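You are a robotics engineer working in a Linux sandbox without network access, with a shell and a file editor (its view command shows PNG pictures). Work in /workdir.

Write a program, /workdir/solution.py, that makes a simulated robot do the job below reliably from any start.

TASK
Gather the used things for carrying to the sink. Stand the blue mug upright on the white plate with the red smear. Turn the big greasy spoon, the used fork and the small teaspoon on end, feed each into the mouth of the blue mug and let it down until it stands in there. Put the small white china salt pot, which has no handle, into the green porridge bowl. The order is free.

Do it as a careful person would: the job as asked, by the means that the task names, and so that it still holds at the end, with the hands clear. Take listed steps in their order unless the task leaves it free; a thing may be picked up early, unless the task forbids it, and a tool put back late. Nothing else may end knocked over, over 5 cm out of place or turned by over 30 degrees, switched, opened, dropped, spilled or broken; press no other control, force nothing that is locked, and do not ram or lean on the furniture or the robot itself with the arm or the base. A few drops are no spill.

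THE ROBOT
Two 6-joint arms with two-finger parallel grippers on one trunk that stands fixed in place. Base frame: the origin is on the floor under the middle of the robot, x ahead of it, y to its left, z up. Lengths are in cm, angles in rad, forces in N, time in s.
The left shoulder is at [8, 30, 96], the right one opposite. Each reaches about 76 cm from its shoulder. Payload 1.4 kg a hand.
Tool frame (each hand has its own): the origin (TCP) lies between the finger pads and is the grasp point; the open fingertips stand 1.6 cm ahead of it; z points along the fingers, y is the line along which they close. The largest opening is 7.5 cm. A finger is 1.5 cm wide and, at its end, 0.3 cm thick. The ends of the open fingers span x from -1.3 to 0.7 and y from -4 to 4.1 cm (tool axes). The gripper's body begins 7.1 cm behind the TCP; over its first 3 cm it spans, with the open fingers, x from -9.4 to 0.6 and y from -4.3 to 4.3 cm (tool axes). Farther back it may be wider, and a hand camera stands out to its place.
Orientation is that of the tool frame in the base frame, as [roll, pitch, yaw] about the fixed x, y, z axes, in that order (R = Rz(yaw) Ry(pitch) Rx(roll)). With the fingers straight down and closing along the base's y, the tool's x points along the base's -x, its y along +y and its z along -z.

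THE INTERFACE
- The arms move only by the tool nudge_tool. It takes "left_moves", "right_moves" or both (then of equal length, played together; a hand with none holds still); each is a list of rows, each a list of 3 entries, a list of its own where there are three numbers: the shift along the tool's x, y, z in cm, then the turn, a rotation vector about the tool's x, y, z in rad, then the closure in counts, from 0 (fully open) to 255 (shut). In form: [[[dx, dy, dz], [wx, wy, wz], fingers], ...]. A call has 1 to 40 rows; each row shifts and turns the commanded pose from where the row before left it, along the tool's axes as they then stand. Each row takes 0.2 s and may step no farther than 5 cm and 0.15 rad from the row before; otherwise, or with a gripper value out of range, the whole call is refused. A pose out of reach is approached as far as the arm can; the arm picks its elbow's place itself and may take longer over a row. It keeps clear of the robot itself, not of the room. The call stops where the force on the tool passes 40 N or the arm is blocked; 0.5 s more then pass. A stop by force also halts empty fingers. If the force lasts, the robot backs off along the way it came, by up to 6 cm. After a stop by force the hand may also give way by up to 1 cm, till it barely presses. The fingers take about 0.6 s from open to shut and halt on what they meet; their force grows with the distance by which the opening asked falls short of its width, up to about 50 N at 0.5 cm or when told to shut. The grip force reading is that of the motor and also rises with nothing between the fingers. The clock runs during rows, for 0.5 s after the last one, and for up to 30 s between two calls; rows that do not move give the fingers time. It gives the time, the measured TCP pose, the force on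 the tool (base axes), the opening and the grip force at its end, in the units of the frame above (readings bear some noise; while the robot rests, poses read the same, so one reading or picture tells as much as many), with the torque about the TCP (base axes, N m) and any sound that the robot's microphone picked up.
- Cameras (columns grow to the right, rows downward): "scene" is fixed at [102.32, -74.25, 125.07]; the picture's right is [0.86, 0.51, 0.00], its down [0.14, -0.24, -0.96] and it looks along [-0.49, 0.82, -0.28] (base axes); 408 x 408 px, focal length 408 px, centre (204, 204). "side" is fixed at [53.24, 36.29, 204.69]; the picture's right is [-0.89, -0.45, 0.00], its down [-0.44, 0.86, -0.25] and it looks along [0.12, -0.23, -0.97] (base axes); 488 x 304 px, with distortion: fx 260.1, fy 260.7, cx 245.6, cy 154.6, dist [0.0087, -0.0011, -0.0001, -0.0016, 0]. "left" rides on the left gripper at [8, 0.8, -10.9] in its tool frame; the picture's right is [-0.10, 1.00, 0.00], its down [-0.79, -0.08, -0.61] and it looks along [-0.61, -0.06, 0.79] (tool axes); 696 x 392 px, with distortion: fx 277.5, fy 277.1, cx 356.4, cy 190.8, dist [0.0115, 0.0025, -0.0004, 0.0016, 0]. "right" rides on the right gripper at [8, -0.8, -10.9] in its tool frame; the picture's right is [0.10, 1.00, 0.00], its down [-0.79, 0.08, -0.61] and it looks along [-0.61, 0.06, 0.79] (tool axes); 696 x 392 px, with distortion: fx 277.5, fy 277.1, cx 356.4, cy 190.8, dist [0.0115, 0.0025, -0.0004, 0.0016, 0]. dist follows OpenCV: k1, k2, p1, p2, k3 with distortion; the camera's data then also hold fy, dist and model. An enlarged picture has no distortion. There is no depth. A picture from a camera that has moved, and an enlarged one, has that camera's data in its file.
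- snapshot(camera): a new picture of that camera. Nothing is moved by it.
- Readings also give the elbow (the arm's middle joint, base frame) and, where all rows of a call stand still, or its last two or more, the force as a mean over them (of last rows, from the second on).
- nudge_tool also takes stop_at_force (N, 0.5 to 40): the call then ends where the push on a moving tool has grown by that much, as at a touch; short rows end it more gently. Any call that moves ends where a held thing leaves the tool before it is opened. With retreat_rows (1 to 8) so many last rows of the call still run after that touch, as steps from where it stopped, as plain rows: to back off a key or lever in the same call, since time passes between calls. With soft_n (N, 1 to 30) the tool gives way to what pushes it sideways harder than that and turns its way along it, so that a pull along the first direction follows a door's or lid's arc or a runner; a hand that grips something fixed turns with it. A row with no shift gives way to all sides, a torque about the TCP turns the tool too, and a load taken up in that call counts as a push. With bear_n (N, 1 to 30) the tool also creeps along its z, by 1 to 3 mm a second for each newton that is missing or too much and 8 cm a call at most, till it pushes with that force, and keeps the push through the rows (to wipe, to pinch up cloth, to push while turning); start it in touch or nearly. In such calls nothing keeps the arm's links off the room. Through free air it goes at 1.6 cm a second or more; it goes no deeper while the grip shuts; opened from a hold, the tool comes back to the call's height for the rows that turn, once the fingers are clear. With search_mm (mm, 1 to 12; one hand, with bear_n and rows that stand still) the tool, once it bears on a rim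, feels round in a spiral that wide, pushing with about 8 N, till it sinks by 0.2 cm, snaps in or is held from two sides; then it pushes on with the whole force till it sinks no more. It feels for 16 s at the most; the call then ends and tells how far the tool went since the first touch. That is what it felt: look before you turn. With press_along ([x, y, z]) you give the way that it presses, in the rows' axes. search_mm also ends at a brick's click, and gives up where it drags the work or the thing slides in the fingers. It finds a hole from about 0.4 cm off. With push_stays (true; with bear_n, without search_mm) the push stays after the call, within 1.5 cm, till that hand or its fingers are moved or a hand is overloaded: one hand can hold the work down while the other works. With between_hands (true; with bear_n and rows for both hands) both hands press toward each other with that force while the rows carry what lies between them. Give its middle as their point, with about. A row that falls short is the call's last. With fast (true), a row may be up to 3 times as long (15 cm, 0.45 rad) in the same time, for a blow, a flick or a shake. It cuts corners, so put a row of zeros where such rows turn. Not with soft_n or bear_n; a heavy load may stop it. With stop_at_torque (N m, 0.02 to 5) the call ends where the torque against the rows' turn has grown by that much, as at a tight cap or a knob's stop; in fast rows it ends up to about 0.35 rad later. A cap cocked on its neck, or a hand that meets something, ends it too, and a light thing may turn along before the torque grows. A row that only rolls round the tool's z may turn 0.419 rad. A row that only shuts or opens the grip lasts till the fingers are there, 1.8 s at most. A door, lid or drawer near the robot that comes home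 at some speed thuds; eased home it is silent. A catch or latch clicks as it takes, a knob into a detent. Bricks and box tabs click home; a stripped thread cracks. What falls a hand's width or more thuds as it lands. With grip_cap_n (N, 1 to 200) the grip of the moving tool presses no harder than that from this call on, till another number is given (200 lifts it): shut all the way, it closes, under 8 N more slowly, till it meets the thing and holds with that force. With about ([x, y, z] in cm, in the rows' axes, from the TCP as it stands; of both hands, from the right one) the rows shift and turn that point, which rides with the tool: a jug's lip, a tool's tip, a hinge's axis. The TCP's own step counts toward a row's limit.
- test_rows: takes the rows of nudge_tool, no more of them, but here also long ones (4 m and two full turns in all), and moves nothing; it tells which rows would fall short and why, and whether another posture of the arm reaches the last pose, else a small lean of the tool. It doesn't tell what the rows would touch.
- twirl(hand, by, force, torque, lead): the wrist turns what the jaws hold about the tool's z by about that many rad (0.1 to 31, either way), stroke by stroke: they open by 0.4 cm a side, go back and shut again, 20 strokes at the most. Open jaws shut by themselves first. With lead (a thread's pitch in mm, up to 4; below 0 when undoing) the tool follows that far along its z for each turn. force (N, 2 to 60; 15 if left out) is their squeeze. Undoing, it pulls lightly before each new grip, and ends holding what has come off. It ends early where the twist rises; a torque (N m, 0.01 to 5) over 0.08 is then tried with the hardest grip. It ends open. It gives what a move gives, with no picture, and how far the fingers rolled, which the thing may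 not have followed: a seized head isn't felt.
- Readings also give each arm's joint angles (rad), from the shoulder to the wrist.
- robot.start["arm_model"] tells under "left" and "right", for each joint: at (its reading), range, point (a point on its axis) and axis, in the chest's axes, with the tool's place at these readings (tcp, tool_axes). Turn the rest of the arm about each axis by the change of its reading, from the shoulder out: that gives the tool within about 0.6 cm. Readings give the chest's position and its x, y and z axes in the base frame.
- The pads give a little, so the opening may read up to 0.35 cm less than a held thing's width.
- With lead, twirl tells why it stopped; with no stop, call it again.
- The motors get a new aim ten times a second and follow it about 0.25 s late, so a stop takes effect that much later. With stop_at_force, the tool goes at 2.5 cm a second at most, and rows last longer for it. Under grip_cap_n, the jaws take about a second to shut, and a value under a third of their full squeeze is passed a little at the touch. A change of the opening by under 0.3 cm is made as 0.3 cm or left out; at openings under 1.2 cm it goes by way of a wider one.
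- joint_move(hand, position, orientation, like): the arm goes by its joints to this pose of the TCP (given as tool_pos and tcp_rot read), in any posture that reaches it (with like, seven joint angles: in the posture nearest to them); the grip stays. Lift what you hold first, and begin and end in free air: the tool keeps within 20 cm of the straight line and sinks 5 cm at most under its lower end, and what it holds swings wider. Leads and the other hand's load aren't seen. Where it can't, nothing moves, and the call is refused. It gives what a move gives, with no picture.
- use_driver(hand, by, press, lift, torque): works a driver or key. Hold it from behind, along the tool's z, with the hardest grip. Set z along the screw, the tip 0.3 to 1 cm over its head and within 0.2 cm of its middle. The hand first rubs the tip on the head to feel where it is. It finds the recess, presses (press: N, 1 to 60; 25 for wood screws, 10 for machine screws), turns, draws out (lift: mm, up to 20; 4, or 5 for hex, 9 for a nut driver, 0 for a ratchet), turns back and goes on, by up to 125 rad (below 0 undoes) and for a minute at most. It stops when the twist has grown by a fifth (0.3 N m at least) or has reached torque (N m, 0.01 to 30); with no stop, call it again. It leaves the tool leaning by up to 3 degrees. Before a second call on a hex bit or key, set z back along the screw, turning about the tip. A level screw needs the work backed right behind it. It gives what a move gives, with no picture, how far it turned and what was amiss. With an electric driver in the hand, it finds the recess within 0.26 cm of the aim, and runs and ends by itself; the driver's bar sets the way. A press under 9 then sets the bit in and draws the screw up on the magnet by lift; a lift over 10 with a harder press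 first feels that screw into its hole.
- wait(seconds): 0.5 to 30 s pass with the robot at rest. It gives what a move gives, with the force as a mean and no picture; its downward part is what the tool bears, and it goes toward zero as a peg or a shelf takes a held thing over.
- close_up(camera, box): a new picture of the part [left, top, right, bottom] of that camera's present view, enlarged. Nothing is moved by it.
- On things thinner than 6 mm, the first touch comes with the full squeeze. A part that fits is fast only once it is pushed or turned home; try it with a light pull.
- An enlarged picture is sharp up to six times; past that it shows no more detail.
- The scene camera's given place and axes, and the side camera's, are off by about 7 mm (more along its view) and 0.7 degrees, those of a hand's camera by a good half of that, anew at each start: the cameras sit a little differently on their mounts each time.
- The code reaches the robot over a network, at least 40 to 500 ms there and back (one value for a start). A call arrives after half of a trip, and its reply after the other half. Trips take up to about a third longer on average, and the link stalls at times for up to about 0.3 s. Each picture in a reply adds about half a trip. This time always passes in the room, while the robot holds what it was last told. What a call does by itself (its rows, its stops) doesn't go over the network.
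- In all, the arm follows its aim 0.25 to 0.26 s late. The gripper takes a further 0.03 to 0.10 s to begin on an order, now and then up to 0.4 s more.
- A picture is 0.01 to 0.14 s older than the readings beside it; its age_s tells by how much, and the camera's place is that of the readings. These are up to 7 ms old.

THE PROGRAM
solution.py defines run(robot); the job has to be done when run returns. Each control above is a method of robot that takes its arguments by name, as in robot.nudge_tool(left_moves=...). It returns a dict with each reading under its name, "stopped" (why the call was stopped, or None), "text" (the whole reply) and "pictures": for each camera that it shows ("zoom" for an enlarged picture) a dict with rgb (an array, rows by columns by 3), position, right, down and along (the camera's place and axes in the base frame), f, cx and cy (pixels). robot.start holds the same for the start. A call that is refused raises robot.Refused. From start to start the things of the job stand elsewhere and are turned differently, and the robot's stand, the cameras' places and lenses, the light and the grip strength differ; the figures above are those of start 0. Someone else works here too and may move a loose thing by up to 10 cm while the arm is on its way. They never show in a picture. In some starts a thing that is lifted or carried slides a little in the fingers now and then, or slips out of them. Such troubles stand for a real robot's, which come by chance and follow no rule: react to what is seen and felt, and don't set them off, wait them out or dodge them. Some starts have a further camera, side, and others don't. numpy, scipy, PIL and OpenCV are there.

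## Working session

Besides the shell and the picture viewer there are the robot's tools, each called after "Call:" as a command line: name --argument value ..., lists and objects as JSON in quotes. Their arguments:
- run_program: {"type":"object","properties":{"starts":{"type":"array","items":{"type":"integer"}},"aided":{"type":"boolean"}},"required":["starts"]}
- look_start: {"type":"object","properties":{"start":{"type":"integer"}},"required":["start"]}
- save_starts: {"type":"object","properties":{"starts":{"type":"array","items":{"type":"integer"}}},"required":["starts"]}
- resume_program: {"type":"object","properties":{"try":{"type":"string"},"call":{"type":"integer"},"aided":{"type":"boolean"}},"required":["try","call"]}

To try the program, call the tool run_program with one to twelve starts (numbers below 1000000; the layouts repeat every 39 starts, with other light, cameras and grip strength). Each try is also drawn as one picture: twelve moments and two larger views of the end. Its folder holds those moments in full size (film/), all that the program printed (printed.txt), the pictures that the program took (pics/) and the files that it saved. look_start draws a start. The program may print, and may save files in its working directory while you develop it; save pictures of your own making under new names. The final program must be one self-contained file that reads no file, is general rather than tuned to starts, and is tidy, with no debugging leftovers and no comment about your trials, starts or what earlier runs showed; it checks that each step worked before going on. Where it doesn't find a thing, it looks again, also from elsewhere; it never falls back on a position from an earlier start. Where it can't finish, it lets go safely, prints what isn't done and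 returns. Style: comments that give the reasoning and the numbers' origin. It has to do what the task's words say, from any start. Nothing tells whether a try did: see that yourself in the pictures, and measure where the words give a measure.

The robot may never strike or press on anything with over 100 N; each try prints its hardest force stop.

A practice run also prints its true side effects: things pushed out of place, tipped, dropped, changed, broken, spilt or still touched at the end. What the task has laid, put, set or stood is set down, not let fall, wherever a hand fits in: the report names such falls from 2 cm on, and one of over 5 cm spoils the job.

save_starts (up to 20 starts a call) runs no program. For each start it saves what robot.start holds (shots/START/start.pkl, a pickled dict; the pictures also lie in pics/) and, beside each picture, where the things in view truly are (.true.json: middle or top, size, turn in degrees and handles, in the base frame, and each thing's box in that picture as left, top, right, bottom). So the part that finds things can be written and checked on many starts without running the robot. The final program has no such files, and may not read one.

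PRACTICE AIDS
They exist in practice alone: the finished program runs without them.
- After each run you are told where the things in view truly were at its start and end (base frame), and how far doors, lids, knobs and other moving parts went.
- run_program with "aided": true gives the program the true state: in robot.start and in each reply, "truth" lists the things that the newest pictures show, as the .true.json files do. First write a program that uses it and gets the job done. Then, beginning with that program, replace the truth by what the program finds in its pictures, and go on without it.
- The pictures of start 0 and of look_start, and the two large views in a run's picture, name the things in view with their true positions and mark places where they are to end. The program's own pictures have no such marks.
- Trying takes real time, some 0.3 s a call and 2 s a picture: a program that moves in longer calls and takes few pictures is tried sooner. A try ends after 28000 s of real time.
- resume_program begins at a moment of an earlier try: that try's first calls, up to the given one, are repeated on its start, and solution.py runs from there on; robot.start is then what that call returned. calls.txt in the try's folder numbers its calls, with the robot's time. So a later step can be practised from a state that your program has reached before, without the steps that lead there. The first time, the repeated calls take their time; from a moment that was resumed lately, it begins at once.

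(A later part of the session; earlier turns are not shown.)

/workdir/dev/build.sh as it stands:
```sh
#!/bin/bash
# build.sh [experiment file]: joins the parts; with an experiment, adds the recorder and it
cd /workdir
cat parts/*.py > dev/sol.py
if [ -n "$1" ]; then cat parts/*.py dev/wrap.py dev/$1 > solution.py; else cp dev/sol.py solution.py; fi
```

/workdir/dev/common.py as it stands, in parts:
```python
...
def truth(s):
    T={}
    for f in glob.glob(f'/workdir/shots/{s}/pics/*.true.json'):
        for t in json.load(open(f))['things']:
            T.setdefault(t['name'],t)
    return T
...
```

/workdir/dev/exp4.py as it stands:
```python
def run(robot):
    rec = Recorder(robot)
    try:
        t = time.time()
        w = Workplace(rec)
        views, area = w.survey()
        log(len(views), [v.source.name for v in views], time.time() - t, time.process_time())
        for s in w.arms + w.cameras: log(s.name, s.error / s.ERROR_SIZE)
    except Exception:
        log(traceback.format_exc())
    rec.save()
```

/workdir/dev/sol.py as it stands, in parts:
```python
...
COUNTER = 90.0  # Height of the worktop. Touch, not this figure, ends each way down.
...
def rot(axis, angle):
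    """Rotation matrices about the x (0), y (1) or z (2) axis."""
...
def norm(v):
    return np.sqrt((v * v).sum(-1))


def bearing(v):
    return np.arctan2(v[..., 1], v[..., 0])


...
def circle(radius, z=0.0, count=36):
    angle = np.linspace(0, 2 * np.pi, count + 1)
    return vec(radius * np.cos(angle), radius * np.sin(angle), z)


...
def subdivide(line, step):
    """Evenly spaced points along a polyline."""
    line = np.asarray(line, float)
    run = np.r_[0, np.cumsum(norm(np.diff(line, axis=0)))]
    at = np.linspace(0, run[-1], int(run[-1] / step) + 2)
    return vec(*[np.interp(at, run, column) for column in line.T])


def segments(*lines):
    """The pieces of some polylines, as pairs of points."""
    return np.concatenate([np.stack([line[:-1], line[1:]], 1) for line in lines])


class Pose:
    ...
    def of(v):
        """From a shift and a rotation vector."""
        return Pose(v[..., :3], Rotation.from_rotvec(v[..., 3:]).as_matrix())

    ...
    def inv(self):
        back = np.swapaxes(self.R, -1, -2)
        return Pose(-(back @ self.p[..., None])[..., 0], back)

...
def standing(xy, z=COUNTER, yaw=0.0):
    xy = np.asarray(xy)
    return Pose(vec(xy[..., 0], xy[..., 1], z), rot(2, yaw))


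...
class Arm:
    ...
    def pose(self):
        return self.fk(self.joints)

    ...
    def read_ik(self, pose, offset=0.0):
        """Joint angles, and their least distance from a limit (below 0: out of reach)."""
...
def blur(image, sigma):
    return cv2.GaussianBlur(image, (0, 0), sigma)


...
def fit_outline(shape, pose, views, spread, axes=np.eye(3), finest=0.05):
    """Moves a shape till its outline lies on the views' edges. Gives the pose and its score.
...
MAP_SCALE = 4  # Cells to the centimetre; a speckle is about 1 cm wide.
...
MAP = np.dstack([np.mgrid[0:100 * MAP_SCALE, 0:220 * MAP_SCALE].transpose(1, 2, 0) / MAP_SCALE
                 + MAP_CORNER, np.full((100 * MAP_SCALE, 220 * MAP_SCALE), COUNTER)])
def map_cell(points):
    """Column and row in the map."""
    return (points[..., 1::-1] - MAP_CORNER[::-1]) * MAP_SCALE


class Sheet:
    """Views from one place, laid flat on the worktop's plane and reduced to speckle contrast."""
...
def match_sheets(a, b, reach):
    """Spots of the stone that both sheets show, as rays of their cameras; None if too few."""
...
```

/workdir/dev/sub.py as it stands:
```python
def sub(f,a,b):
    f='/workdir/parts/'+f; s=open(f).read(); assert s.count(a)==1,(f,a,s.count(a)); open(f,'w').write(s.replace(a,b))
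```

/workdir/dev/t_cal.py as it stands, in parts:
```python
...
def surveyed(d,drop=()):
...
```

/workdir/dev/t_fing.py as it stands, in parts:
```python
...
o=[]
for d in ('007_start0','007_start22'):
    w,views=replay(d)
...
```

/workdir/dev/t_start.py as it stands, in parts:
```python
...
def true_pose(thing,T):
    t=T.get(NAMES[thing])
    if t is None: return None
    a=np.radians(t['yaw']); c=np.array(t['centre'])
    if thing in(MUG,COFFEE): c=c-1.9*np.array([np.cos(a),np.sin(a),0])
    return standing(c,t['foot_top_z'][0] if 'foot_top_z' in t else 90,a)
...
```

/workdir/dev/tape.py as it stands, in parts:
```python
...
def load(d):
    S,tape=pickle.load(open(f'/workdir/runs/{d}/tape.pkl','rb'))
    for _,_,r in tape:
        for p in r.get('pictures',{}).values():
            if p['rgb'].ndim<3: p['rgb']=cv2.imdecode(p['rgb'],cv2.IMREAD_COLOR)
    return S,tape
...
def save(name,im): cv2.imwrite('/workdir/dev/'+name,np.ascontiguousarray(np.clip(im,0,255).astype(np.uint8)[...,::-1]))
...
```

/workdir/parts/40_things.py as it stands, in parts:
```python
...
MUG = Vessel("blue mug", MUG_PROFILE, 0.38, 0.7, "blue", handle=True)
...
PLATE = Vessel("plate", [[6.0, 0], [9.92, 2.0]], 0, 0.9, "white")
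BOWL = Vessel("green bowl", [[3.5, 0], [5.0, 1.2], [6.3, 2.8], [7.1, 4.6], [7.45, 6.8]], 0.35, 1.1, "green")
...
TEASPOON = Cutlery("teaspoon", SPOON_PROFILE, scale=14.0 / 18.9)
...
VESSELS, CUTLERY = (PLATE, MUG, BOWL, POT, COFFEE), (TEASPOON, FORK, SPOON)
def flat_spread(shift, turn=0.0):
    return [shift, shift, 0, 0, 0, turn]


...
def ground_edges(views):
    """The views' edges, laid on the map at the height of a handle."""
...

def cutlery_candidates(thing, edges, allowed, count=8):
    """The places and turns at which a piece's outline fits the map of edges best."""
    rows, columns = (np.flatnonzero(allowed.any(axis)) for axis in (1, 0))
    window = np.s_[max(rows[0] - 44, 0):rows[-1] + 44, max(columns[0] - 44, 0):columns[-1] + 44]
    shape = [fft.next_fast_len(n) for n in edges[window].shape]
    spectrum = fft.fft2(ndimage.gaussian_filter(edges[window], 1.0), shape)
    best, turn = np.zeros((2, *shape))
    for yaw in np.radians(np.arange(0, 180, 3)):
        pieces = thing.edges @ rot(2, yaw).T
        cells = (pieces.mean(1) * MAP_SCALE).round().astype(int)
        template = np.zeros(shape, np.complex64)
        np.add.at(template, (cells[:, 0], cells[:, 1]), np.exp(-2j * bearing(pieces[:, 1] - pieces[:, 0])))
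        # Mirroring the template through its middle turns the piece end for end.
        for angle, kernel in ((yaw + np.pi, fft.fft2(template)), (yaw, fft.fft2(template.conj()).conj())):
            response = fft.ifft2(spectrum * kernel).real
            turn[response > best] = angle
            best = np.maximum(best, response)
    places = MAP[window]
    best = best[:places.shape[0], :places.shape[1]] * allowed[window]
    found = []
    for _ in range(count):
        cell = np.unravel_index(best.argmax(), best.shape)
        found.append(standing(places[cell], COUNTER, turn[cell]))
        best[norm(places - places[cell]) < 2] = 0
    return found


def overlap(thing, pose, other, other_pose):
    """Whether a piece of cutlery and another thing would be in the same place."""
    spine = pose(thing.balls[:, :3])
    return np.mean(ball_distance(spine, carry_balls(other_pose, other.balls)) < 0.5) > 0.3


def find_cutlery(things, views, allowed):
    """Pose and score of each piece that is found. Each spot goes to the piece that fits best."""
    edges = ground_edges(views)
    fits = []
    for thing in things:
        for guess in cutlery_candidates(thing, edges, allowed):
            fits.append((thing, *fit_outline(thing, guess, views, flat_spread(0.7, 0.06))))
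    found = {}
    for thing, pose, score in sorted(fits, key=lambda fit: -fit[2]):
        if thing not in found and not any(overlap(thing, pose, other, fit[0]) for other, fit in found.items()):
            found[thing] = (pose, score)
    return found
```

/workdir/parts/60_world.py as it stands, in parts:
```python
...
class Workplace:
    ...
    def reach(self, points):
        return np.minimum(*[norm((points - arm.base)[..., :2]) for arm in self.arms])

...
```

View /workdir/dev/m0.png

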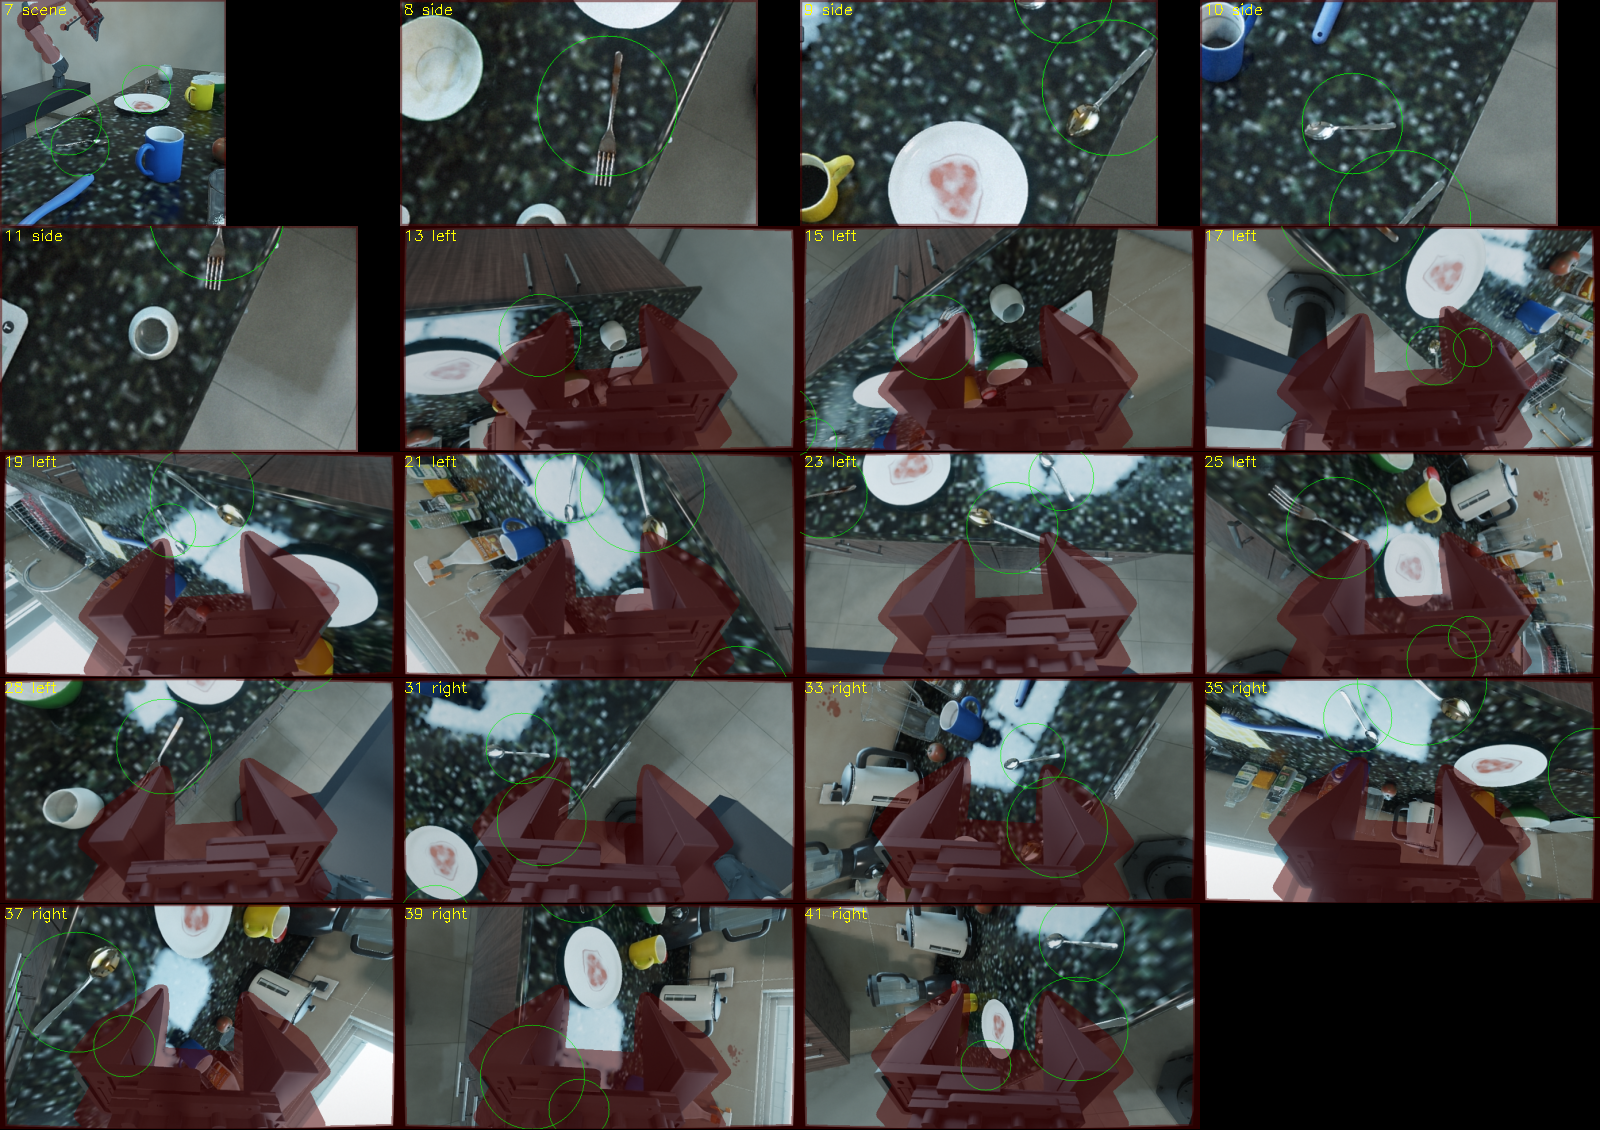

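```bash
cd /workdir/dev && cat > t_edges.py <<'E'
from t_cal import *
o=[]
for d,drop in (('007_start0',('side',)),('007_start22',('side',))):
    w,views=surveyed(d,drop); T=truth(int(d.split('start')[1])%39)
    e=ground_edges(views); im=np.repeat(np.clip(np.abs(blur(e.real,1)+1j*blur(e.imag,1))*2500,0,255).astype(np.uint8)[...,None],3,2)
    r=w.reach(MAP)
    for c in cutlery_candidates(TEASPOON,e,(r>20)&(r<76)): cv2.circle(im,tuple(map_cell(c.p).astype(int)),3,(255,0,0),1)
    o.append(im)
save('m0.png',cv2.resize(np.vstack(o),None,fx=1.5,fy=1.5))
E
python3 t_edges.py
```

```text
(no output)
```

View /workdir/dev/m0.png

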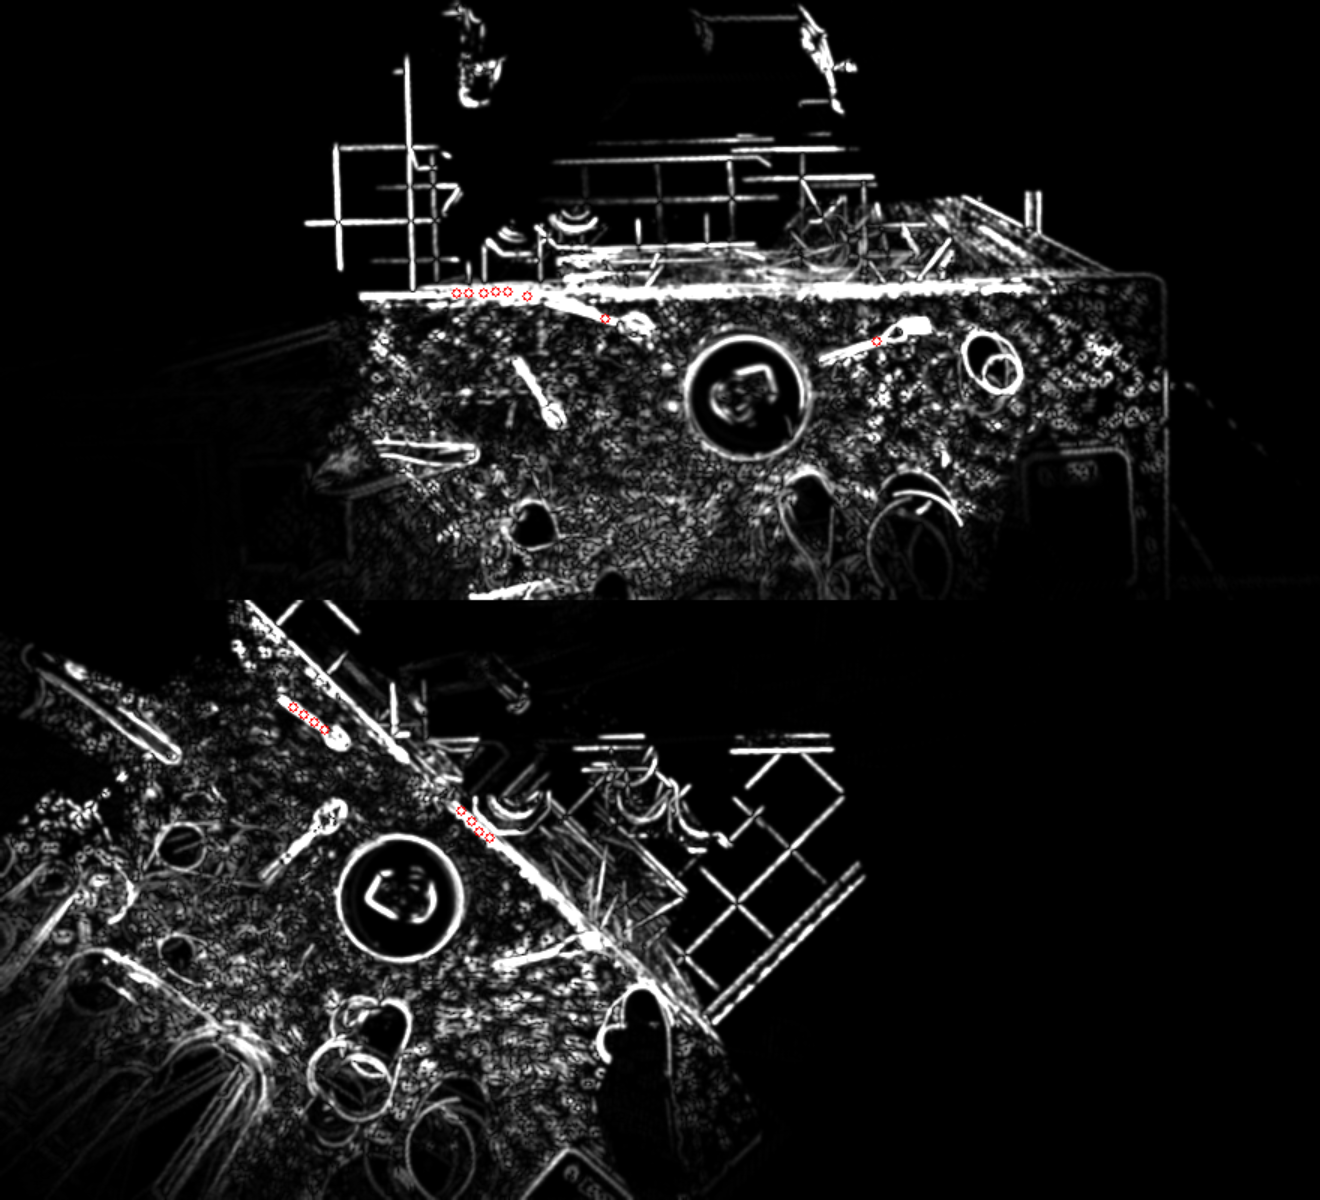

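```bash
cd /workdir/dev && python3 - <<'E'
from sub import sub
f='/workdir/parts/40_things.py'; s=open(f).read()
a=s.index('def cutlery_candidates'); b=s.index('def overlap')
s=s[:a]+'''def cutlery_candidates(thing, edges, allowed, count=8):
    """The places and turns at which a piece's outline fits the map of edges best."""
    rows, columns = (np.flatnonzero(allowed.any(axis)) for axis in (1, 0))
    window = np.s_[max(rows[0] - 60, 0):rows[-1] + 60, max(columns[0] - 60, 0):columns[-1] + 60]
    shape = [fft.next_fast_len(n) for n in edges[window].shape]
    smooth = ndimage.gaussian_filter(edges[window], 1.0)
    spectrum = fft.fft2(smooth / (np.abs(smooth) + 0.1), shape)  # Faint edges count nearly in full.
    # A line that runs on past the ends is the worktop's front or a joint, and counts against.
    beyond = segments(*[subdivide([[way * (thing.size + 1), y, 0], [way * (thing.size + 5), y, 0]], 0.5)
                        for way in (1, -1) for y in (0.3, -0.3)])
    weights = np.r_[np.ones(len(thing.edges)), np.full(len(beyond), -0.7 * len(thing.edges) / len(beyond))]
    best, turn = np.zeros((2, *shape))
    for yaw in np.radians(np.arange(0, 180, 3)):
        pieces = np.vstack([thing.edges, beyond]) @ rot(2, yaw).T
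        cells = (pieces.mean(1) * MAP_SCALE).round().astype(int)
        template = np.zeros(shape, np.complex64)
        np.add.at(template, (cells[:, 0], cells[:, 1]), weights * np.exp(-2j * bearing(pieces[:, 1] - pieces[:, 0])))
        # Mirroring the template through its middle turns the piece end for end.
        for angle, kernel in ((yaw + np.pi, fft.fft2(template)), (yaw, fft.fft2(template.conj()).conj())):
            response = fft.ifft2(spectrum * kernel).real
            turn[response > best] = angle
            best = np.maximum(best, response)
    places = MAP[window]
    best = best[:places.shape[0], :places.shape[1]] * allowed[window]
    found = []
    for _ in range(count):
        cell = np.unravel_index(best.argmax(), best.shape)
        found.append(standing(places[cell], COUNTER, turn[cell]))
        best[norm(places - places[cell]) < 2.5] = 0
    return found


'''+s[b:]
open(f,'w').write(s)
sub('40_things.py','''        for guess in cutlery_candidates(thing, edges, allowed):
            fits.append((thing, *fit_outline(thing, guess, views, flat_spread(0.7, 0.06))))
''','''        for guess in cutlery_candidates(thing, edges, allowed):
            for turn in (0, np.pi):  # The flat map does not tell head from handle for sure.
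                start = standing(guess.p, COUNTER, guess.yaw + turn)
                fits.append((thing, *fit_outline(thing, start, views, [1.6, 0.6, 0, 0, 0, 0.06], start.R, 0.15)))
''')
sub('40_things.py','''            found[thing] = (pose, score)
    return found''','''            found[thing] = fit_outline(thing, pose, views, flat_spread(0.4, 0.04))
    return found''')
E
./build.sh exp4.py; python3 t_cal.py 007_start0 007_start22 | grep -v -e mount -e scene -e ' side'
```

```text
007_start0 () 1459 10.5s
    plate 0.39 [-0.78  1.37  0.  ] 
    blue mug 0.41 [-0.46  1.76  0.  ] 8.0
    green bowl 0.33 [-1.22  1.58  0.  ] 
    salt pot 0.52 [-1.33  1.23  0.  ] 
    yellow mug 0.39 [-0.95  1.57  0.  ] -0.0
   7.5s
    fork 0.59 [-1.15  1.06  0.  ] 1.3
    big spoon 0.54 [-0.21  0.97  0.  ] 1.2
    teaspoon 0.47 [0.02 1.22 0.  ] 1.6
   10.5s
007_start0 ('side',) 1124 8.5s
    plate 0.42 [-1.04  1.26  0.  ] 
    blue mug 0.43 [-1.1   1.83  0.  ] 8.0
    green bowl 0.30 [-1.85  1.68  0.  ] 
    salt pot 0.63 [-1.45  1.07  0.  ] 
    yellow mug 0.32 [-1.88  1.35  0.  ] -0.0
   6.1s
    fork 0.55 [-1.32  1.13  0.  ] 1.1
    big spoon 0.54 [-0.41  0.92  0.  ] 1.2
    teaspoon 0.45 [-0.26  1.2   0.  ] 2.2
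   8.6s
007_start22 () 1305 10.1s
    plate 0.41 [0.37 0.22 0.  ] 
    blue mug 0.45 [1.07 0.22 0.  ] 0.0
    green bowl 0.35 [0.3  1.23 0.  ] 
    salt pot 0.38 [-0.28  0.89  0.  ] 
    yellow mug 0.48 None 
   8.8s
    big spoon 0.53 [0.64 0.26 0.  ] 0.9
    teaspoon 0.51 [ 0.61 -0.08  0.  ] 0.3
    fork 0.46 [-0.    0.69  0.  ] 0.5
   9.8s
007_start22 ('side',) 948 7.9s
    plate 0.38 [0.7  0.77 0.  ] 
    blue mug 0.39 [1.12 0.32 0.  ] -4.0
    green bowl 0.32 [-0.28  1.64  0.  ] 
    salt pot 0.47 [0.2  1.07 0.  ] 
    yellow mug 0.40 None 
   7.2s
    teaspoon 0.55 [ 0.81 -0.07  0.  ] 0.6
    big spoon 0.47 [0.74 0.36 0.  ] 0.5
    fork 0.39 [0.1  0.89 0.  ] 0.4
   9.4s
```

Call:
run_program --starts '[26,7,12,38,4]'

```text
start 26: the program ran to its end; ended at 87 s after 40 calls; force stops 0; side effects: none; picture: runs/008_start26/film.png
truly, at the start (base frame, cm): used mug middle [65.7, -16.5, 94.7], turned -30.0 degrees; used side plate middle [48.2, 4.0, 91.0], turned -4.0 degrees; greasy spoon middle [49.2, -20.0, 90.9], turned -120.0 degrees; mug dirty top [64.1, -15.6, 90.7], turned -30.0 degrees; teaspoon middle [37.1, -26.4, 90.7], turned -66.0 degrees; used fork middle [50.1, 18.7, 91.1], turned -178.0 degrees; china salt pot middle [41.0, 29.5, 93.7], turned -103.0 degrees; porridge bowl middle [62.9, 36.9, 93.4], turned -16.0 degrees; top drawer middle [57.5, -36.6, 77.4], slid to 0.0 (shut 0.0, open 42.0); dish brush middle [62.2, -50.0, 92.0], turned -86.0 degrees; second drawer middle [57.4, -36.6, 60.9], slid to 0.0 (shut 0.0, open 42.0)
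truly, at the end (base frame, cm): used mug middle [65.7, -16.5, 94.7], turned -30.0 degrees; used side plate middle [48.2, 4.0, 91.0], turned -4.0 degrees; greasy spoon middle [49.2, -20.0, 90.9], turned -120.0 degrees; mug dirty top [64.1, -15.6, 90.7], turned -30.0 degrees; teaspoon middle [37.1, -26.4, 90.7], turned -66.0 degrees; used fork middle [50.1, 18.7, 91.1], turned -178.0 degrees; china salt pot middle [41.0, 29.5, 93.7], turned -103.0 degrees; porridge bowl middle [62.9, 36.9, 93.4], turned -16.0 degrees
truly, parts that move: top drawer slides from 0 (shut) to 420 (open) mm: 0 at the start, 0 to 0 on the way, 0 at the end; second drawer slides from 0 (shut) to 420 (open) mm: 0 at the start, 0 to 0 on the way, 0 at the end; kitchen scale tare button slides from 0 (shut) to 2 (open) mm: -0 at the start, -0 to -0 on the way, -0 at the end; blender speed dial turns from 0 (shut) to 120 (open) degrees: 0 at the start, 0 to 0 on the way, 0 at the end; dial turns from 0 (shut) to 355 (open) degrees: 0 at the start, 0 to 0 on the way, 0 at the end; kettle switch turns from 0 (shut) to 14 (open) degrees: 0 at the start, 0 to 0 on the way, 0 at the end

start 7: the program ran to its end; ended at 79 s after 39 calls; force stops 0; side effects: none; picture: runs/008_start7/film.png
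truly, at the start (base frame, cm): used mug middle [68.1, -14.0, 94.7], turned -76.0 degrees; used side plate middle [47.0, 25.0, 91.0], turned -90.0 degrees; greasy spoon middle [44.2, -0.9, 90.9], turned 99.0 degrees; mug dirty top [67.7, -12.3, 90.7], turned -76.0 degrees; teaspoon middle [32.6, -6.2, 90.7], turned -90.0 degrees; used fork middle [44.3, 44.5, 91.1], turned -90.0 degrees; china salt pot middle [33.3, 57.2, 93.7], turned -38.0 degrees; porridge bowl middle [57.2, 53.6, 93.4], turned -90.0 degrees; mug of coffee middle [64.0, 36.5, 94.7], turned -120.0 degrees; dish brush middle [57.2, -30.0, 92.0], turned -86.0 degrees
truly, at the end (base frame, cm): used mug middle [68.1, -14.0, 94.7], turned -76.0 degrees; used side plate middle [47.0, 25.0, 91.0], turned -90.0 degrees; greasy spoon middle [44.2, -0.9, 90.9], turned 99.0 degrees; mug dirty top [67.7, -12.3, 90.7], turned -76.0 degrees; teaspoon middle [32.6, -6.2, 90.7], turned -90.0 degrees; used fork middle [44.3, 44.5, 91.1], turned -90.0 degrees; china salt pot middle [33.3, 57.2, 93.7], turned -38.0 degrees; porridge bowl middle [57.2, 53.6, 93.4], turned -90.0 degrees; dish brush middle [57.2, -30.0, 92.0], turned -86.0 degrees
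truly, parts that move: dial turns from 0 (shut) to 355 (open) degrees: 0 at the start, 0 to 0 on the way, 0 at the end; kettle switch turns from 0 (shut) to 14 (open) degrees: 0 at the start, 0 to 0 on the way, 0 at the end; kitchen scale tare button slides from 0 (shut) to 2 (open) mm: -0 at the start, -0 to -0 on the way, -0 at the end; blender speed dial turns from 0 (shut) to 120 (open) degrees: 0 at the start, 0 to 0 on the way, 0 at the end; kettle lid turns from 0 (shut) to 82 (open) degrees: -0 at the start, -0 to -0 on the way, -0 at the end; top drawer slides from 0 (shut) to 420 (open) mm: 0 at the start, 0 to 0 on the way, 0 at the end

start 12: the program ran to its end; ended at 97 s after 46 calls; force stops 0; side effects: none; picture: runs/008_start12/film.png
truly, at the start (base frame, cm): used mug middle [70.0, 41.6, 94.7], turned -85.0 degrees; used side plate middle [40.3, 47.4, 91.0], turned -45.0 degrees; greasy spoon middle [49.5, 33.7, 90.9], turned 41.0 degrees; mug dirty top [69.9, 43.4, 90.7], turned -85.0 degrees; teaspoon middle [59.9, 18.3, 90.7], turned 121.0 degrees; used fork middle [18.0, 66.8, 91.1], turned -32.0 degrees; china salt pot middle [10.7, 57.3, 93.7], turned 20.0 degrees; porridge bowl middle [26.2, 84.4, 93.4], turned -88.0 degrees; mug of coffee middle [44.2, 67.5, 94.7], turned -75.0 degrees; dial middle [49.5, 79.2, 94.8], turned to 0.0 degrees (shut 0.0, open 355.0); kitchen timer middle [49.5, 79.2, 91.7], turned -45.0 degrees
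truly, at the end (base frame, cm): used mug middle [70.0, 41.6, 94.7], turned -85.0 degrees; used side plate middle [40.3, 47.4, 91.0], turned -45.0 degrees; greasy spoon middle [49.5, 33.7, 90.9], turned 41.0 degrees; mug dirty top [69.9, 43.4, 90.7], turned -85.0 degrees; teaspoon middle [59.9, 18.3, 90.7], turned 121.0 degrees; used fork middle [18.0, 66.8, 91.1], turned -32.0 degrees; china salt pot middle [10.7, 57.3, 93.7], turned 20.0 degrees; porridge bowl middle [26.2, 84.4, 93.4], turned -88.0 degrees; mug of coffee middle [44.2, 67.5, 94.7], turned -75.0 degrees
truly, parts that move: dial turns from 0 (shut) to 355 (open) degrees: 0 at the start, 0 to 0 on the way, 0 at the end; kettle switch turns from 0 (shut) to 14 (open) degrees: 0 at the start, 0 to 0 on the way, 0 at the end; kettle lid turns from 0 (shut) to 82 (open) degrees: -0 at the start, -0 to -0 on the way, -0 at the end; top drawer slides from 0 (shut) to 420 (open) mm: 0 at the start, 0 to 0 on the way, 0 at the end; kitchen scale tare button slides from 0 (shut) to 2 (open) mm: -0 at the start, -0 to -0 on the way, -0 at the end; blender speed dial turns from 0 (shut) to 120 (open) degrees: 0 at the start, 0 to 0 on the way, 0 at the end

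start 38: the program ran to its end; ended at 69 s after 36 calls; force stops 0; side effects: none; picture: runs/008_start38/film.png
truly, at the start (base frame, cm): used mug middle [41.7, -76.7, 94.7], turned -90.0 degrees; used side plate middle [50.9, -36.8, 91.0], turned -135.0 degrees; greasy spoon middle [38.7, -46.3, 90.9], turned -55.0 degrees; mug dirty top [41.7, -75.0, 90.7], turned -90.0 degrees; teaspoon middle [20.5, -59.1, 90.7], turned 76.0 degrees; used fork middle [59.0, -18.1, 91.1], turned 122.0 degrees; china salt pot middle [63.5, -4.1, 93.7], turned -179.0 degrees; porridge bowl middle [82.2, -25.2, 93.4], turned -26.0 degrees; top drawer middle [25.4, -70.1, 77.4], slid to 0.0 (shut 0.0, open 42.0); dish brush middle [19.2, -82.9, 92.0], turned -131.0 degrees
truly, at the end (base frame, cm): used mug middle [41.7, -76.7, 94.7], turned -90.0 degrees; used side plate middle [50.9, -36.8, 91.0], turned -135.0 degrees; greasy spoon middle [38.7, -46.3, 90.9], turned -55.0 degrees; mug dirty top [41.7, -75.0, 90.7], turned -90.0 degrees; teaspoon middle [20.5, -59.1, 90.7], turned 76.0 degrees; used fork middle [59.0, -18.1, 91.1], turned 122.0 degrees; china salt pot middle [63.5, -4.1, 93.7], turned -179.0 degrees; porridge bowl middle [82.2, -25.2, 93.4], turned -26.0 degrees; top drawer middle [25.4, -70.1, 77.4], slid to 0.0 (shut 0.0, open 42.0)
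truly, parts that move: top drawer slides from 0 (shut) to 420 (open) mm: 0 at the start, 0 to 0 on the way, 0 at the end; kettle switch turns from 0 (shut) to 14 (open) degrees: 0 at the start, 0 to 0 on the way, 0 at the end; dial turns from 0 (shut) to 355 (open) degrees: 0 at the start, 0 to 0 on the way, 0 at the end; kettle lid turns from 0 (shut) to 82 (open) degrees: -0 at the start, -0 to -0 on the way, -0 at the end; spray bottle trigger turns from 0 (shut) to 20 (open) degrees: -0 at the start, -0 to -0 on the way, -0 at the end

start 4: the program ran to its end; ended at 92 s after 42 calls; force stops 0; side effects: none; picture: runs/008_start4/film.png
truly, at the start (base frame, cm): used mug middle [61.4, -27.5, 94.7], turned -47.0 degrees; used side plate middle [52.0, 0.0, 91.0], turned -90.0 degrees; greasy spoon middle [47.0, -17.0, 90.9], turned -90.0 degrees; mug dirty top [60.2, -26.2, 90.7], turned -47.0 degrees; teaspoon middle [41.0, -21.8, 90.7], turned -87.0 degrees; used fork middle [41.3, 22.9, 91.1], turned 164.0 degrees; china salt pot middle [43.6, 40.1, 93.7], turned 126.0 degrees; porridge bowl middle [73.9, 28.4, 93.4], turned -3.0 degrees; top drawer middle [57.5, -41.6, 77.4], slid to 0.0 (shut 0.0, open 42.0); mug of coffee middle [69.0, 11.5, 94.7], turned -120.0 degrees; second drawer middle [57.4, -41.6, 60.9], slid to 0.0 (shut 0.0, open 42.0); right crockery cupboard door middle [37.7, 6.5, 49.0], turned to 0.0 degrees (shut 0.0, open 90.0); kitchen scale tare button middle [64.7, 52.1, 91.9], slid to -0.0 (shut 0.0, open 0.2)
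truly, at the end (base frame, cm): used mug middle [61.4, -27.5, 94.7], turned -47.0 degrees; used side plate middle [52.0, 0.0, 91.0], turned -90.0 degrees; greasy spoon middle [47.0, -17.0, 90.9], turned -90.0 degrees; mug dirty top [60.2, -26.2, 90.7], turned -47.0 degrees; teaspoon middle [41.0, -21.8, 90.7], turned -87.0 degrees; used fork middle [41.3, 22.9, 91.1], turned 164.0 degrees; china salt pot middle [43.6, 40.1, 93.7], turned 126.0 degrees; porridge bowl middle [73.9, 28.4, 93.4], turned -3.0 degrees
truly, parts that move: top drawer slides from 0 (shut) to 420 (open) mm: 0 at the start, 0 to 0 on the way, 0 at the end; second drawer slides from 0 (shut) to 420 (open) mm: 0 at the start, 0 to 0 on the way, 0 at the end; right crockery cupboard door turns from 0 (shut) to 90 (open) degrees: 0 at the start, 0 to 0 on the way, 0 at the end; kitchen scale tare button slides from 0 (shut) to 2 (open) mm: -0 at the start, -0 to -0 on the way, -0 at the end; blender speed dial turns from 0 (shut) to 120 (open) degrees: 0 at the start, 0 to 0 on the way, 0 at the end; dial turns from 0 (shut) to 355 (open) degrees: 0 at the start, 0 to 0 on the way, 0 at the end
```

```bash
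cd /workdir/dev; grep -c . ../runs/008_*/log.txt; grep -h '!!' ../runs/008_*/log.txt | cut -c1-200; (python3 t_cal.py 008_start26 008_start7 008_start12 > /tmp/a.txt & python3 t_cal.py 008_start38 008_start4 > /tmp/b.txt; wait); cat /tmp/a.txt /tmp/b.txt | grep -v 's$' | tr -s ' ' | awk '/mount|scene|side \[/{printf "%s |", $0; next} /plate/{printf "\n"} {printf "%s |", $0} END{print ""}' | fold -w 400 | head -80
```

```text
../runs/008_start12/log.txt:5
../runs/008_start26/log.txt:5
../runs/008_start38/log.txt:5
../runs/008_start4/log.txt:5
../runs/008_start7/log.txt:5
 mount [0.13 0. 0.55] [ 0.1 1.2 -0.3 0.4 -0.3 -0.5 0.5 0.7 -2.2 -0.1 0.4 -0.1] | mount [-0.16 -0.27 0.7 ] [-0.2 0.2 0.7 0.7 0.3 -0.1 -0. -0.2 -0.6 0.3 0.2 -0. ] | scene [-1.9 -0.9 -1.1 2. -0.7 0.6] | side [-0. 1.6 -0.1 0.3 -0.9 0.9] |
 plate 0.35 [-1.01 -0.29 0. ]  | blue mug 0.56 [-1.08 -0.61 0. ] -2.0 | green bowl 0.36 [-0.64 -0.65 0. ]  | salt pot 0.04 [ 3.67 49.04 0. ]  | yellow mug 0.43 None  | fork 0.52 [-1.01 -0.49 0. ] 0.0 | big spoon 0.46 [-1.12 -0.53 0. ] 0.2 | teaspoon 0.43 [-1.08 -0.53 0. ] 0.2 | mount [0.13 0.01 0.54] [ 0.2 1.3 -0.6 0.4 -0.2 -0.4 0.5 0.7 -2. -0.1 0.4 -0.1] | mount [-0.17 -0.27 0.7 ] [-0.1 0.7 0.1 0
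.8 0.4 -0.2 -0.1 -0.2 -0.2 0.3 0.2 -0. ] | scene [-1.2 -0.6 -0.5 2.1 -1.1 0.5] |
 plate 0.34 [-0.67 -0.39 0. ]  | blue mug 0.42 [-0.93 -0.75 0. ] -2.0 | green bowl 0.35 [-0.43 -0.26 0. ]  | salt pot 0.04 [ 3.42 47.09 0. ]  | yellow mug 0.38 None  | fork 0.47 [-0.62 -0.44 0. ] -0.4 | big spoon 0.45 [-1.01 -0.59 0. ] 0.1 | teaspoon 0.36 [-0.93 -0.63 0. ] 0.1 | mount [-0.17 -0.11 -0.04] [ 0.1 0. 0.3 -0.1 -0.6 0.2 -0.2 0.3 -1.4 0.3 0.4 -0.4] | mount [ 0.3 0.16 -0.15] [-1. -0.7 2.2
 -0.1 -0.3 0.4 0.1 0.3 -0.7 0.1 0. 0.2] | scene [-3.1 0.4 1.4 0.1 1.4 -0.4] | side [-1.4 0.2 1.3 0.2 0.5 0.1] |
 plate 0.54 [-0.26 -0.66 0. ]  | blue mug 0.39 [-0.76 -0.69 0. ] 0.0 | green bowl 0.47 [-0.05 -0.96 0. ]  | salt pot 0.04 [ 54.41 -39.1 0. ]  | yellow mug 0.43 [-0.35 -1.01 0. ] -0.0 | fork 0.52 [-0.05 -0.59 0. ] -0.5 | teaspoon 0.51 [-0.5 -0.28 0. ] -1.0 | big spoon 0.42 [-0.49 -0.41 0. ] -0.7 | mount [-0.18 -0.1 -0.04] [ 0.1 0.8 -0.5 0. -0.7 0.2 -0.1 0.3 -1.3 0.2 0.3 -0.4] | mount [ 0.3 0.16 -0.
14] [-1.1 -0.7 2.4 -0.1 -0.3 0.4 0.2 0.2 -0.9 0.1 -0.1 0.2] | scene [-3.9 1. 2.2 0.3 1.8 -0.3] |
 plate 0.48 [-0.24 -0.81 0. ]  | blue mug 0.33 [-1.18 -0.83 0. ] 0.0 | green bowl 0.39 [-0.12 -1.24 0. ]  | salt pot 0.04 [ 54.09 -39.4 0. ]  | yellow mug 0.40 [-0.46 -1.29 0. ] 4.0 | teaspoon 0.42 [-0.57 -0.03 0. ] -1.6 | fork 0.41 [-0.03 -0.76 0. ] -1.1 | big spoon 0.40 [-0.54 -0.48 0. ] -1.0 | mount [-0.09 0.05 -0.25] [ 1.5 0.2 -0.2 -0.8 0.7 -0.4 0.5 -0.3 -1. -0.2 0.1 0.6] | mount [-0.51 -0.15 
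0.29] [ 0. 1. -1.2 -0.5 0.4 0.2 0.3 -0.3 -2.7 -0.1 -0.3 0.5] | scene [-1.4 0. -0.6 -0.8 0.5 1.7] | side [-0. 0.7 -0.6 -0.4 -0.6 1.3] |
 plate 0.38 [ 1.36 -0.17 0. ]  | blue mug 0.46 [ 1.13 -0.44 0. ] 5.0 | green bowl 0.32 [1.67 0.26 0. ]  | salt pot 0.45 [1.16 0.59 0. ]  | yellow mug 0.43 [ 1.54 -0.07 0. ] -1.0 | fork 0.56 [1.44 0.53 0. ] -0.9 | teaspoon 0.52 [ 0.92 -0.33 0. ] -0.3 | big spoon 0.44 [ 1.27 -0.09 0. ] -0.6 | mount [-0.08 0.06 -0.25] [ 1.5 0.4 -0.5 -0.8 0.7 -0.5 0.7 -0.2 -1. -0.2 -0. 0.6] | mount [-0.5 -0.15 0.28] [
 0. 1. -1.2 -0.5 0.4 0.2 0.3 -0.3 -2.6 -0.1 -0.3 0.5] | scene [-1.3 0.2 -0.9 -0.8 0.6 1.7] |
 plate 0.32 [ 1.36 -0.19 0. ]  | blue mug 0.36 [ 1.17 -0.39 0. ] 5.0 | green bowl 0.27 [1.54 0.67 0. ]  | salt pot 0.40 [1.25 0.52 0. ]  | yellow mug 0.36 [1.66 0.23 0. ] -1.0 | teaspoon 0.51 [ 1.02 -0.33 0. ] -0.1 | fork 0.49 [1.46 0.67 0. ] -0.7 | big spoon 0.46 [ 1.41 -0.03 0. ] -0.7 | mount [ 0.26 -0.1 -0.36] [ 0.9 0.8 -0.3 -0.1 -0.6 -0.5 0.1 0.3 -1.6 -0.1 -0.2 0.3] | mount [0.22 0.04 0.1 ] [-
0.1 -0.2 0.5 1.1 0.7 -0.3 0.3 -0.1 -0.4 0. -0.2 -0.2] | scene [-2.2 0.6 -1.6 0.1 -0.4 1.4] | side [-0.9 -1.2 -0.6 1.2 -0.2 2.2] |
 plate 0.33 [-1.31 -0.98 0. ]  | blue mug 0.45 [-1.66 -0.97 0. ] 2.0 | green bowl 0.41 [-1.38 -1.25 0. ]  | salt pot 0.48 [-0.66 -0.86 0. ]  | yellow mug 0.51 None  | teaspoon 0.62 [-1.76 -0.57 0. ] -0.6 | fork 0.52 [-0.94 -0.92 0. ] -0.6 | big spoon 0.50 [-1.38 -0.86 0. ] -0.8 | mount [ 0.26 -0.11 -0.35] [ 0.7 0.4 0.9 -0.4 -0.7 -0.5 0.1 0.2 -1.4 -0.3 -0.1 0.4] | mount [0.22 0.04 0.1 ] [-0.4 -0.2 
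0.5 1.1 0.8 -0.3 0.2 -0.2 -0.1 -0. -0.2 -0.2] | scene [-2.6 1. -1.5 0.2 -0.2 1.7] |
 plate 0.35 [-1.37 -0.84 0. ]  | blue mug 0.39 [-1.88 -1.34 0. ] 2.0 | green bowl 0.38 [-1.69 -1.45 0. ]  | salt pot 0.48 [-0.77 -0.72 0. ]  | yellow mug 0.44 None  | teaspoon 0.54 [-1.85 -0.49 0. ] -1.1 | big spoon 0.49 [-1.39 -1.03 0. ] -1.6 | fork 0.43 [-1.09 -1.21 0. ] -0.8 | mount [-0.23 -0.13 0.14] [-0.9 0.7 -0.3 0.6 0.1 -0. -0.1 -0. -0.5 -0.1 0. 0.1] | mount [-0.6 -0.23 0.38] [ 1.5 0.6 -0.3
 -0.1 0.3 -0.4 0.2 -0. -1.2 0.1 0.2 -0.3] | scene [ 3.6 1.7 0.1 2.2 -0.3 -1.9] | side [-1.3 1.8 -1. -0.3 0.8 -1.9] |
 plate 0.52 [-0.24 0.62 0. ]  | blue mug 0.52 [0.13 0.65 0. ] -1.0 | green bowl 0.47 [-0.73 0.84 0. ]  | salt pot 0.06 [ 26.13 -106.86 0. ]  | yellow mug 0.52 [-0.55 0.79 0. ] -0.0 | teaspoon 0.58 [-0.04 0.33 0. ] 0.6 | fork 0.52 [-0.48 0.37 0. ] 0.9 | big spoon 0.48 [-0.06 0.37 0. ] 1.2 | mount [-0.24 -0.13 0.14] [-1. 0.7 -0.2 0.6 0.1 0. -0.3 -0.2 -0.4 -0.2 0.1 0.1] | mount [-0.6 -0.23 0.38] [ 1.
7 0.8 -0.5 -0.1 0.3 -0.3 0.1 0.2 -0.9 0.2 0.2 -0.4] | scene [ 3.5 1.8 0.3 2.2 -0.3 -2.3] |
 plate 0.50 [-0.24 0.7 0. ]  | blue mug 0.46 [0.08 0.65 0. ] 3.0 | green bowl 0.41 [-0.91 1.08 0. ]  | salt pot 0.11 [ 25.12 -104.77 0. ]  | yellow mug 0.45 [-0.67 0.9 0. ] 4.0 | teaspoon 0.57 [0.02 0.38 0. ] 0.8 | fork 0.51 [-0.49 0.42 0. ] 1.1 | big spoon 0.47 [0.01 0.47 0. ] 1.5 |
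```

```bash
cd /workdir/dev && cat > t_gauge.py <<'E'
from t_cal import *
import pickle
out={}
for d in ['007_start0','007_start22','008_start26','008_start7','008_start12','008_start38','008_start4']:
    w,views=surveyed(d); T=truth(int(d.split('start')[1])%39)
    groups=[[v for v in views if v.source is c] for c in w.cameras]+[[v] for v in views if v.source in w.arms]
    sheets=[Sheet(g) for g in groups]; M=[]
    for i in range(len(sheets)):
        for j in range(i):
            if (sheets[i].valid&sheets[j].valid).sum()>2500:
                m=match_sheets(sheets[i],sheets[j],1.0)
                if m: M.append((i,j,m[0][1],m[1][1]))
    A=[];B=[]
    for th in (PLATE,MUG,BOWL)+CUTLERY:
        tp=true_pose(th,T); p,sc=fit_outline(th,tp,views,flat_spread(2.2,0.04 if th in CUTLERY else 0))
        A.append(p.p[:2]); B.append(tp.p[:2])
    A=np.array(A)@[1,1j];B=np.array(B)@[1,1j]; k=np.polyfit(A,B,1)
    print(d,len(M),'scale %.4f rot %.2f res'%(abs(k[0]),np.degrees(np.angle(k[0]))),np.abs(np.polyval(k,A)-B).round(2))
    G=[]
    for g in groups:
        v=g[0]; a=v.source
        G.append(dict(name=a.name,given=(v.given.p,v.given.R),pose=(v.pose.p,v.pose.R),q=a.read_ik(v.given*a.given_mount.inv())[0] if a in w.arms else None,readings=v.readings and {k:x for k,x in v.readings.items() if k not in('pictures','text')}))
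    out[d]=dict(M=M,G=G,k=k,mount={a.name:(a.mount.p,a.mount.R) for a in w.arms},err={a.name:a.error for a in w.arms+w.cameras})
pickle.dump(out,open('gauge.pkl','wb'))
E
python3 t_gauge.py
cat > t_gauge2.py <<'E'
from t_cal import *
D=pickle.load(open('gauge.pkl','rb')); out={}
for d,x in D.items():
    G,M,k=x['G'],x['M'],x['k']; n=len(G)
    P0=Pose(np.array([g['pose'][0] for g in G]),np.array([g['pose'][1] for g in G]))
    I=np.concatenate([[m[0]]*len(m[2]) for m in M]);J=np.concatenate([[m[1]]*len(m[2]) for m in M]);RA=np.vstack([m[2] for m in M]);RB=np.vstack([m[3] for m in M])
    def hit(P,I,R):
        w=(P.R[I]@R[...,None])[...,0]; e=P.p[I]; return (e+w*(90-e[:,2:])/w[:,2:])[:,:2]
    tgt=np.polyval(k,((hit(P0,I,RA)+hit(P0,J,RB))/2)@[1,1j]); 
    def res(v):
        P=P0*Pose.of(v.reshape(n,6)*[1,1,1,.03,.03,.03]); a,b=hit(P,I,RA),hit(P,J,RB)
        c=((a+b)/2)@[1,1j]; kk=np.polyfit(c-c.mean(),tgt-c,1); off=(a-b)/.1
        return np.r_[(off/(1+norm(off)[:,None]**2)**.25).ravel(),v*.3,kk.real*[3000,100],kk.imag*[3000,100]]
    r0=norm(hit(P0,I,RA)-hit(P0,J,RB))
    s=least_squares(res,np.zeros(n*6),max_nfev=15); P=P0*Pose.of(s.x.reshape(n,6)*[1,1,1,.03,.03,.03]); r=norm(hit(P,I,RA)-hit(P,J,RB))
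    sd=np.sqrt(np.diag(np.linalg.inv(s.jac.T@s.jac))).reshape(n,6)[:,:3].max(1)
    print(d,'model median %.3f 90%% %.3f | free median %.3f 90%% %.3f'%(*np.percentile(r0,[50,90]),*np.percentile(r,[50,90])),sd.round(2))
    for i,g in enumerate(G): g['true']=(P.p[i],P.R[i]); g['sd']=sd[i]
pickle.dump(D,open('gauge2.pkl','wb'))
E
python3 t_gauge2.py
```

```text
007_start0 76 scale 1.0019 rot -1.02 res [0.13 0.27 0.07 0.2  0.02 0.13]
007_start22 58 scale 0.9977 rot -1.08 res [0.24 0.01 0.11 0.07 0.03 0.06]
008_start26 53 scale 1.0001 rot 0.37 res [0.2  0.03 0.14 0.1  0.13 0.02]
008_start7 67 scale 1.0057 rot 0.68 res [0.05 0.06 0.09 0.03 0.13 0.05]
008_start12 60 scale 0.9974 rot 0.76 res [0.21 0.17 0.06 0.01 0.18 0.18]
008_start38 54 scale 0.9990 rot 0.61 res [0.05 0.12 0.23 0.16 0.2  0.08]
008_start4 68 scale 0.9995 rot -0.79 res [0.12 0.05 0.08 0.07 0.11 0.14]
007_start0 model median 0.224 90% 0.619 | free median 0.099 90% 0.351 [0.08 0.25 0.1  0.06 0.08 0.04 0.1  0.06 0.11 0.07 0.06 0.07 0.05 0.05
 0.06 0.07]
007_start22 model median 0.214 90% 0.496 | free median 0.080 90% 0.209 [0.08 0.33 0.09 0.11 0.1  0.14 0.08 0.11 0.11 0.09 0.06 0.07 0.07 0.06
 0.1 ]
008_start26 model median 0.175 90% 0.376 | free median 0.061 90% 0.224 [0.1  0.37 0.14 0.17 0.16 0.06 0.13 0.06 0.12 3.33 0.09 0.08 0.07 0.07
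 0.07 0.1 ]
008_start7 model median 0.187 90% 0.469 | free median 0.049 90% 0.164 [0.06 0.24 0.04 0.07 0.25 0.13 0.05 0.07 0.08 0.05 0.06 0.05 0.05 0.04
 0.06]
008_start12 model median 0.160 90% 0.427 | free median 0.062 90% 0.234 [0.06 0.33 0.09 0.05 0.04 0.11 0.06 0.16 0.09 0.14 0.12 0.06 0.41 0.08
 0.08 0.05 0.08]
008_start38 model median 0.153 90% 0.431 | free median 0.066 90% 0.242 [0.08 0.29 0.1  0.09 0.09 0.26 0.06 0.1  0.03 0.07 0.13 0.07 0.06 0.05]
008_start4 model median 0.153 90% 0.395 | free median 0.048 90% 0.203 [0.1  0.16 0.07 0.06 0.05 0.05 0.07 0.04 0.12 0.09 0.09 0.1  0.1  0.06
 0.05 0.04]
```

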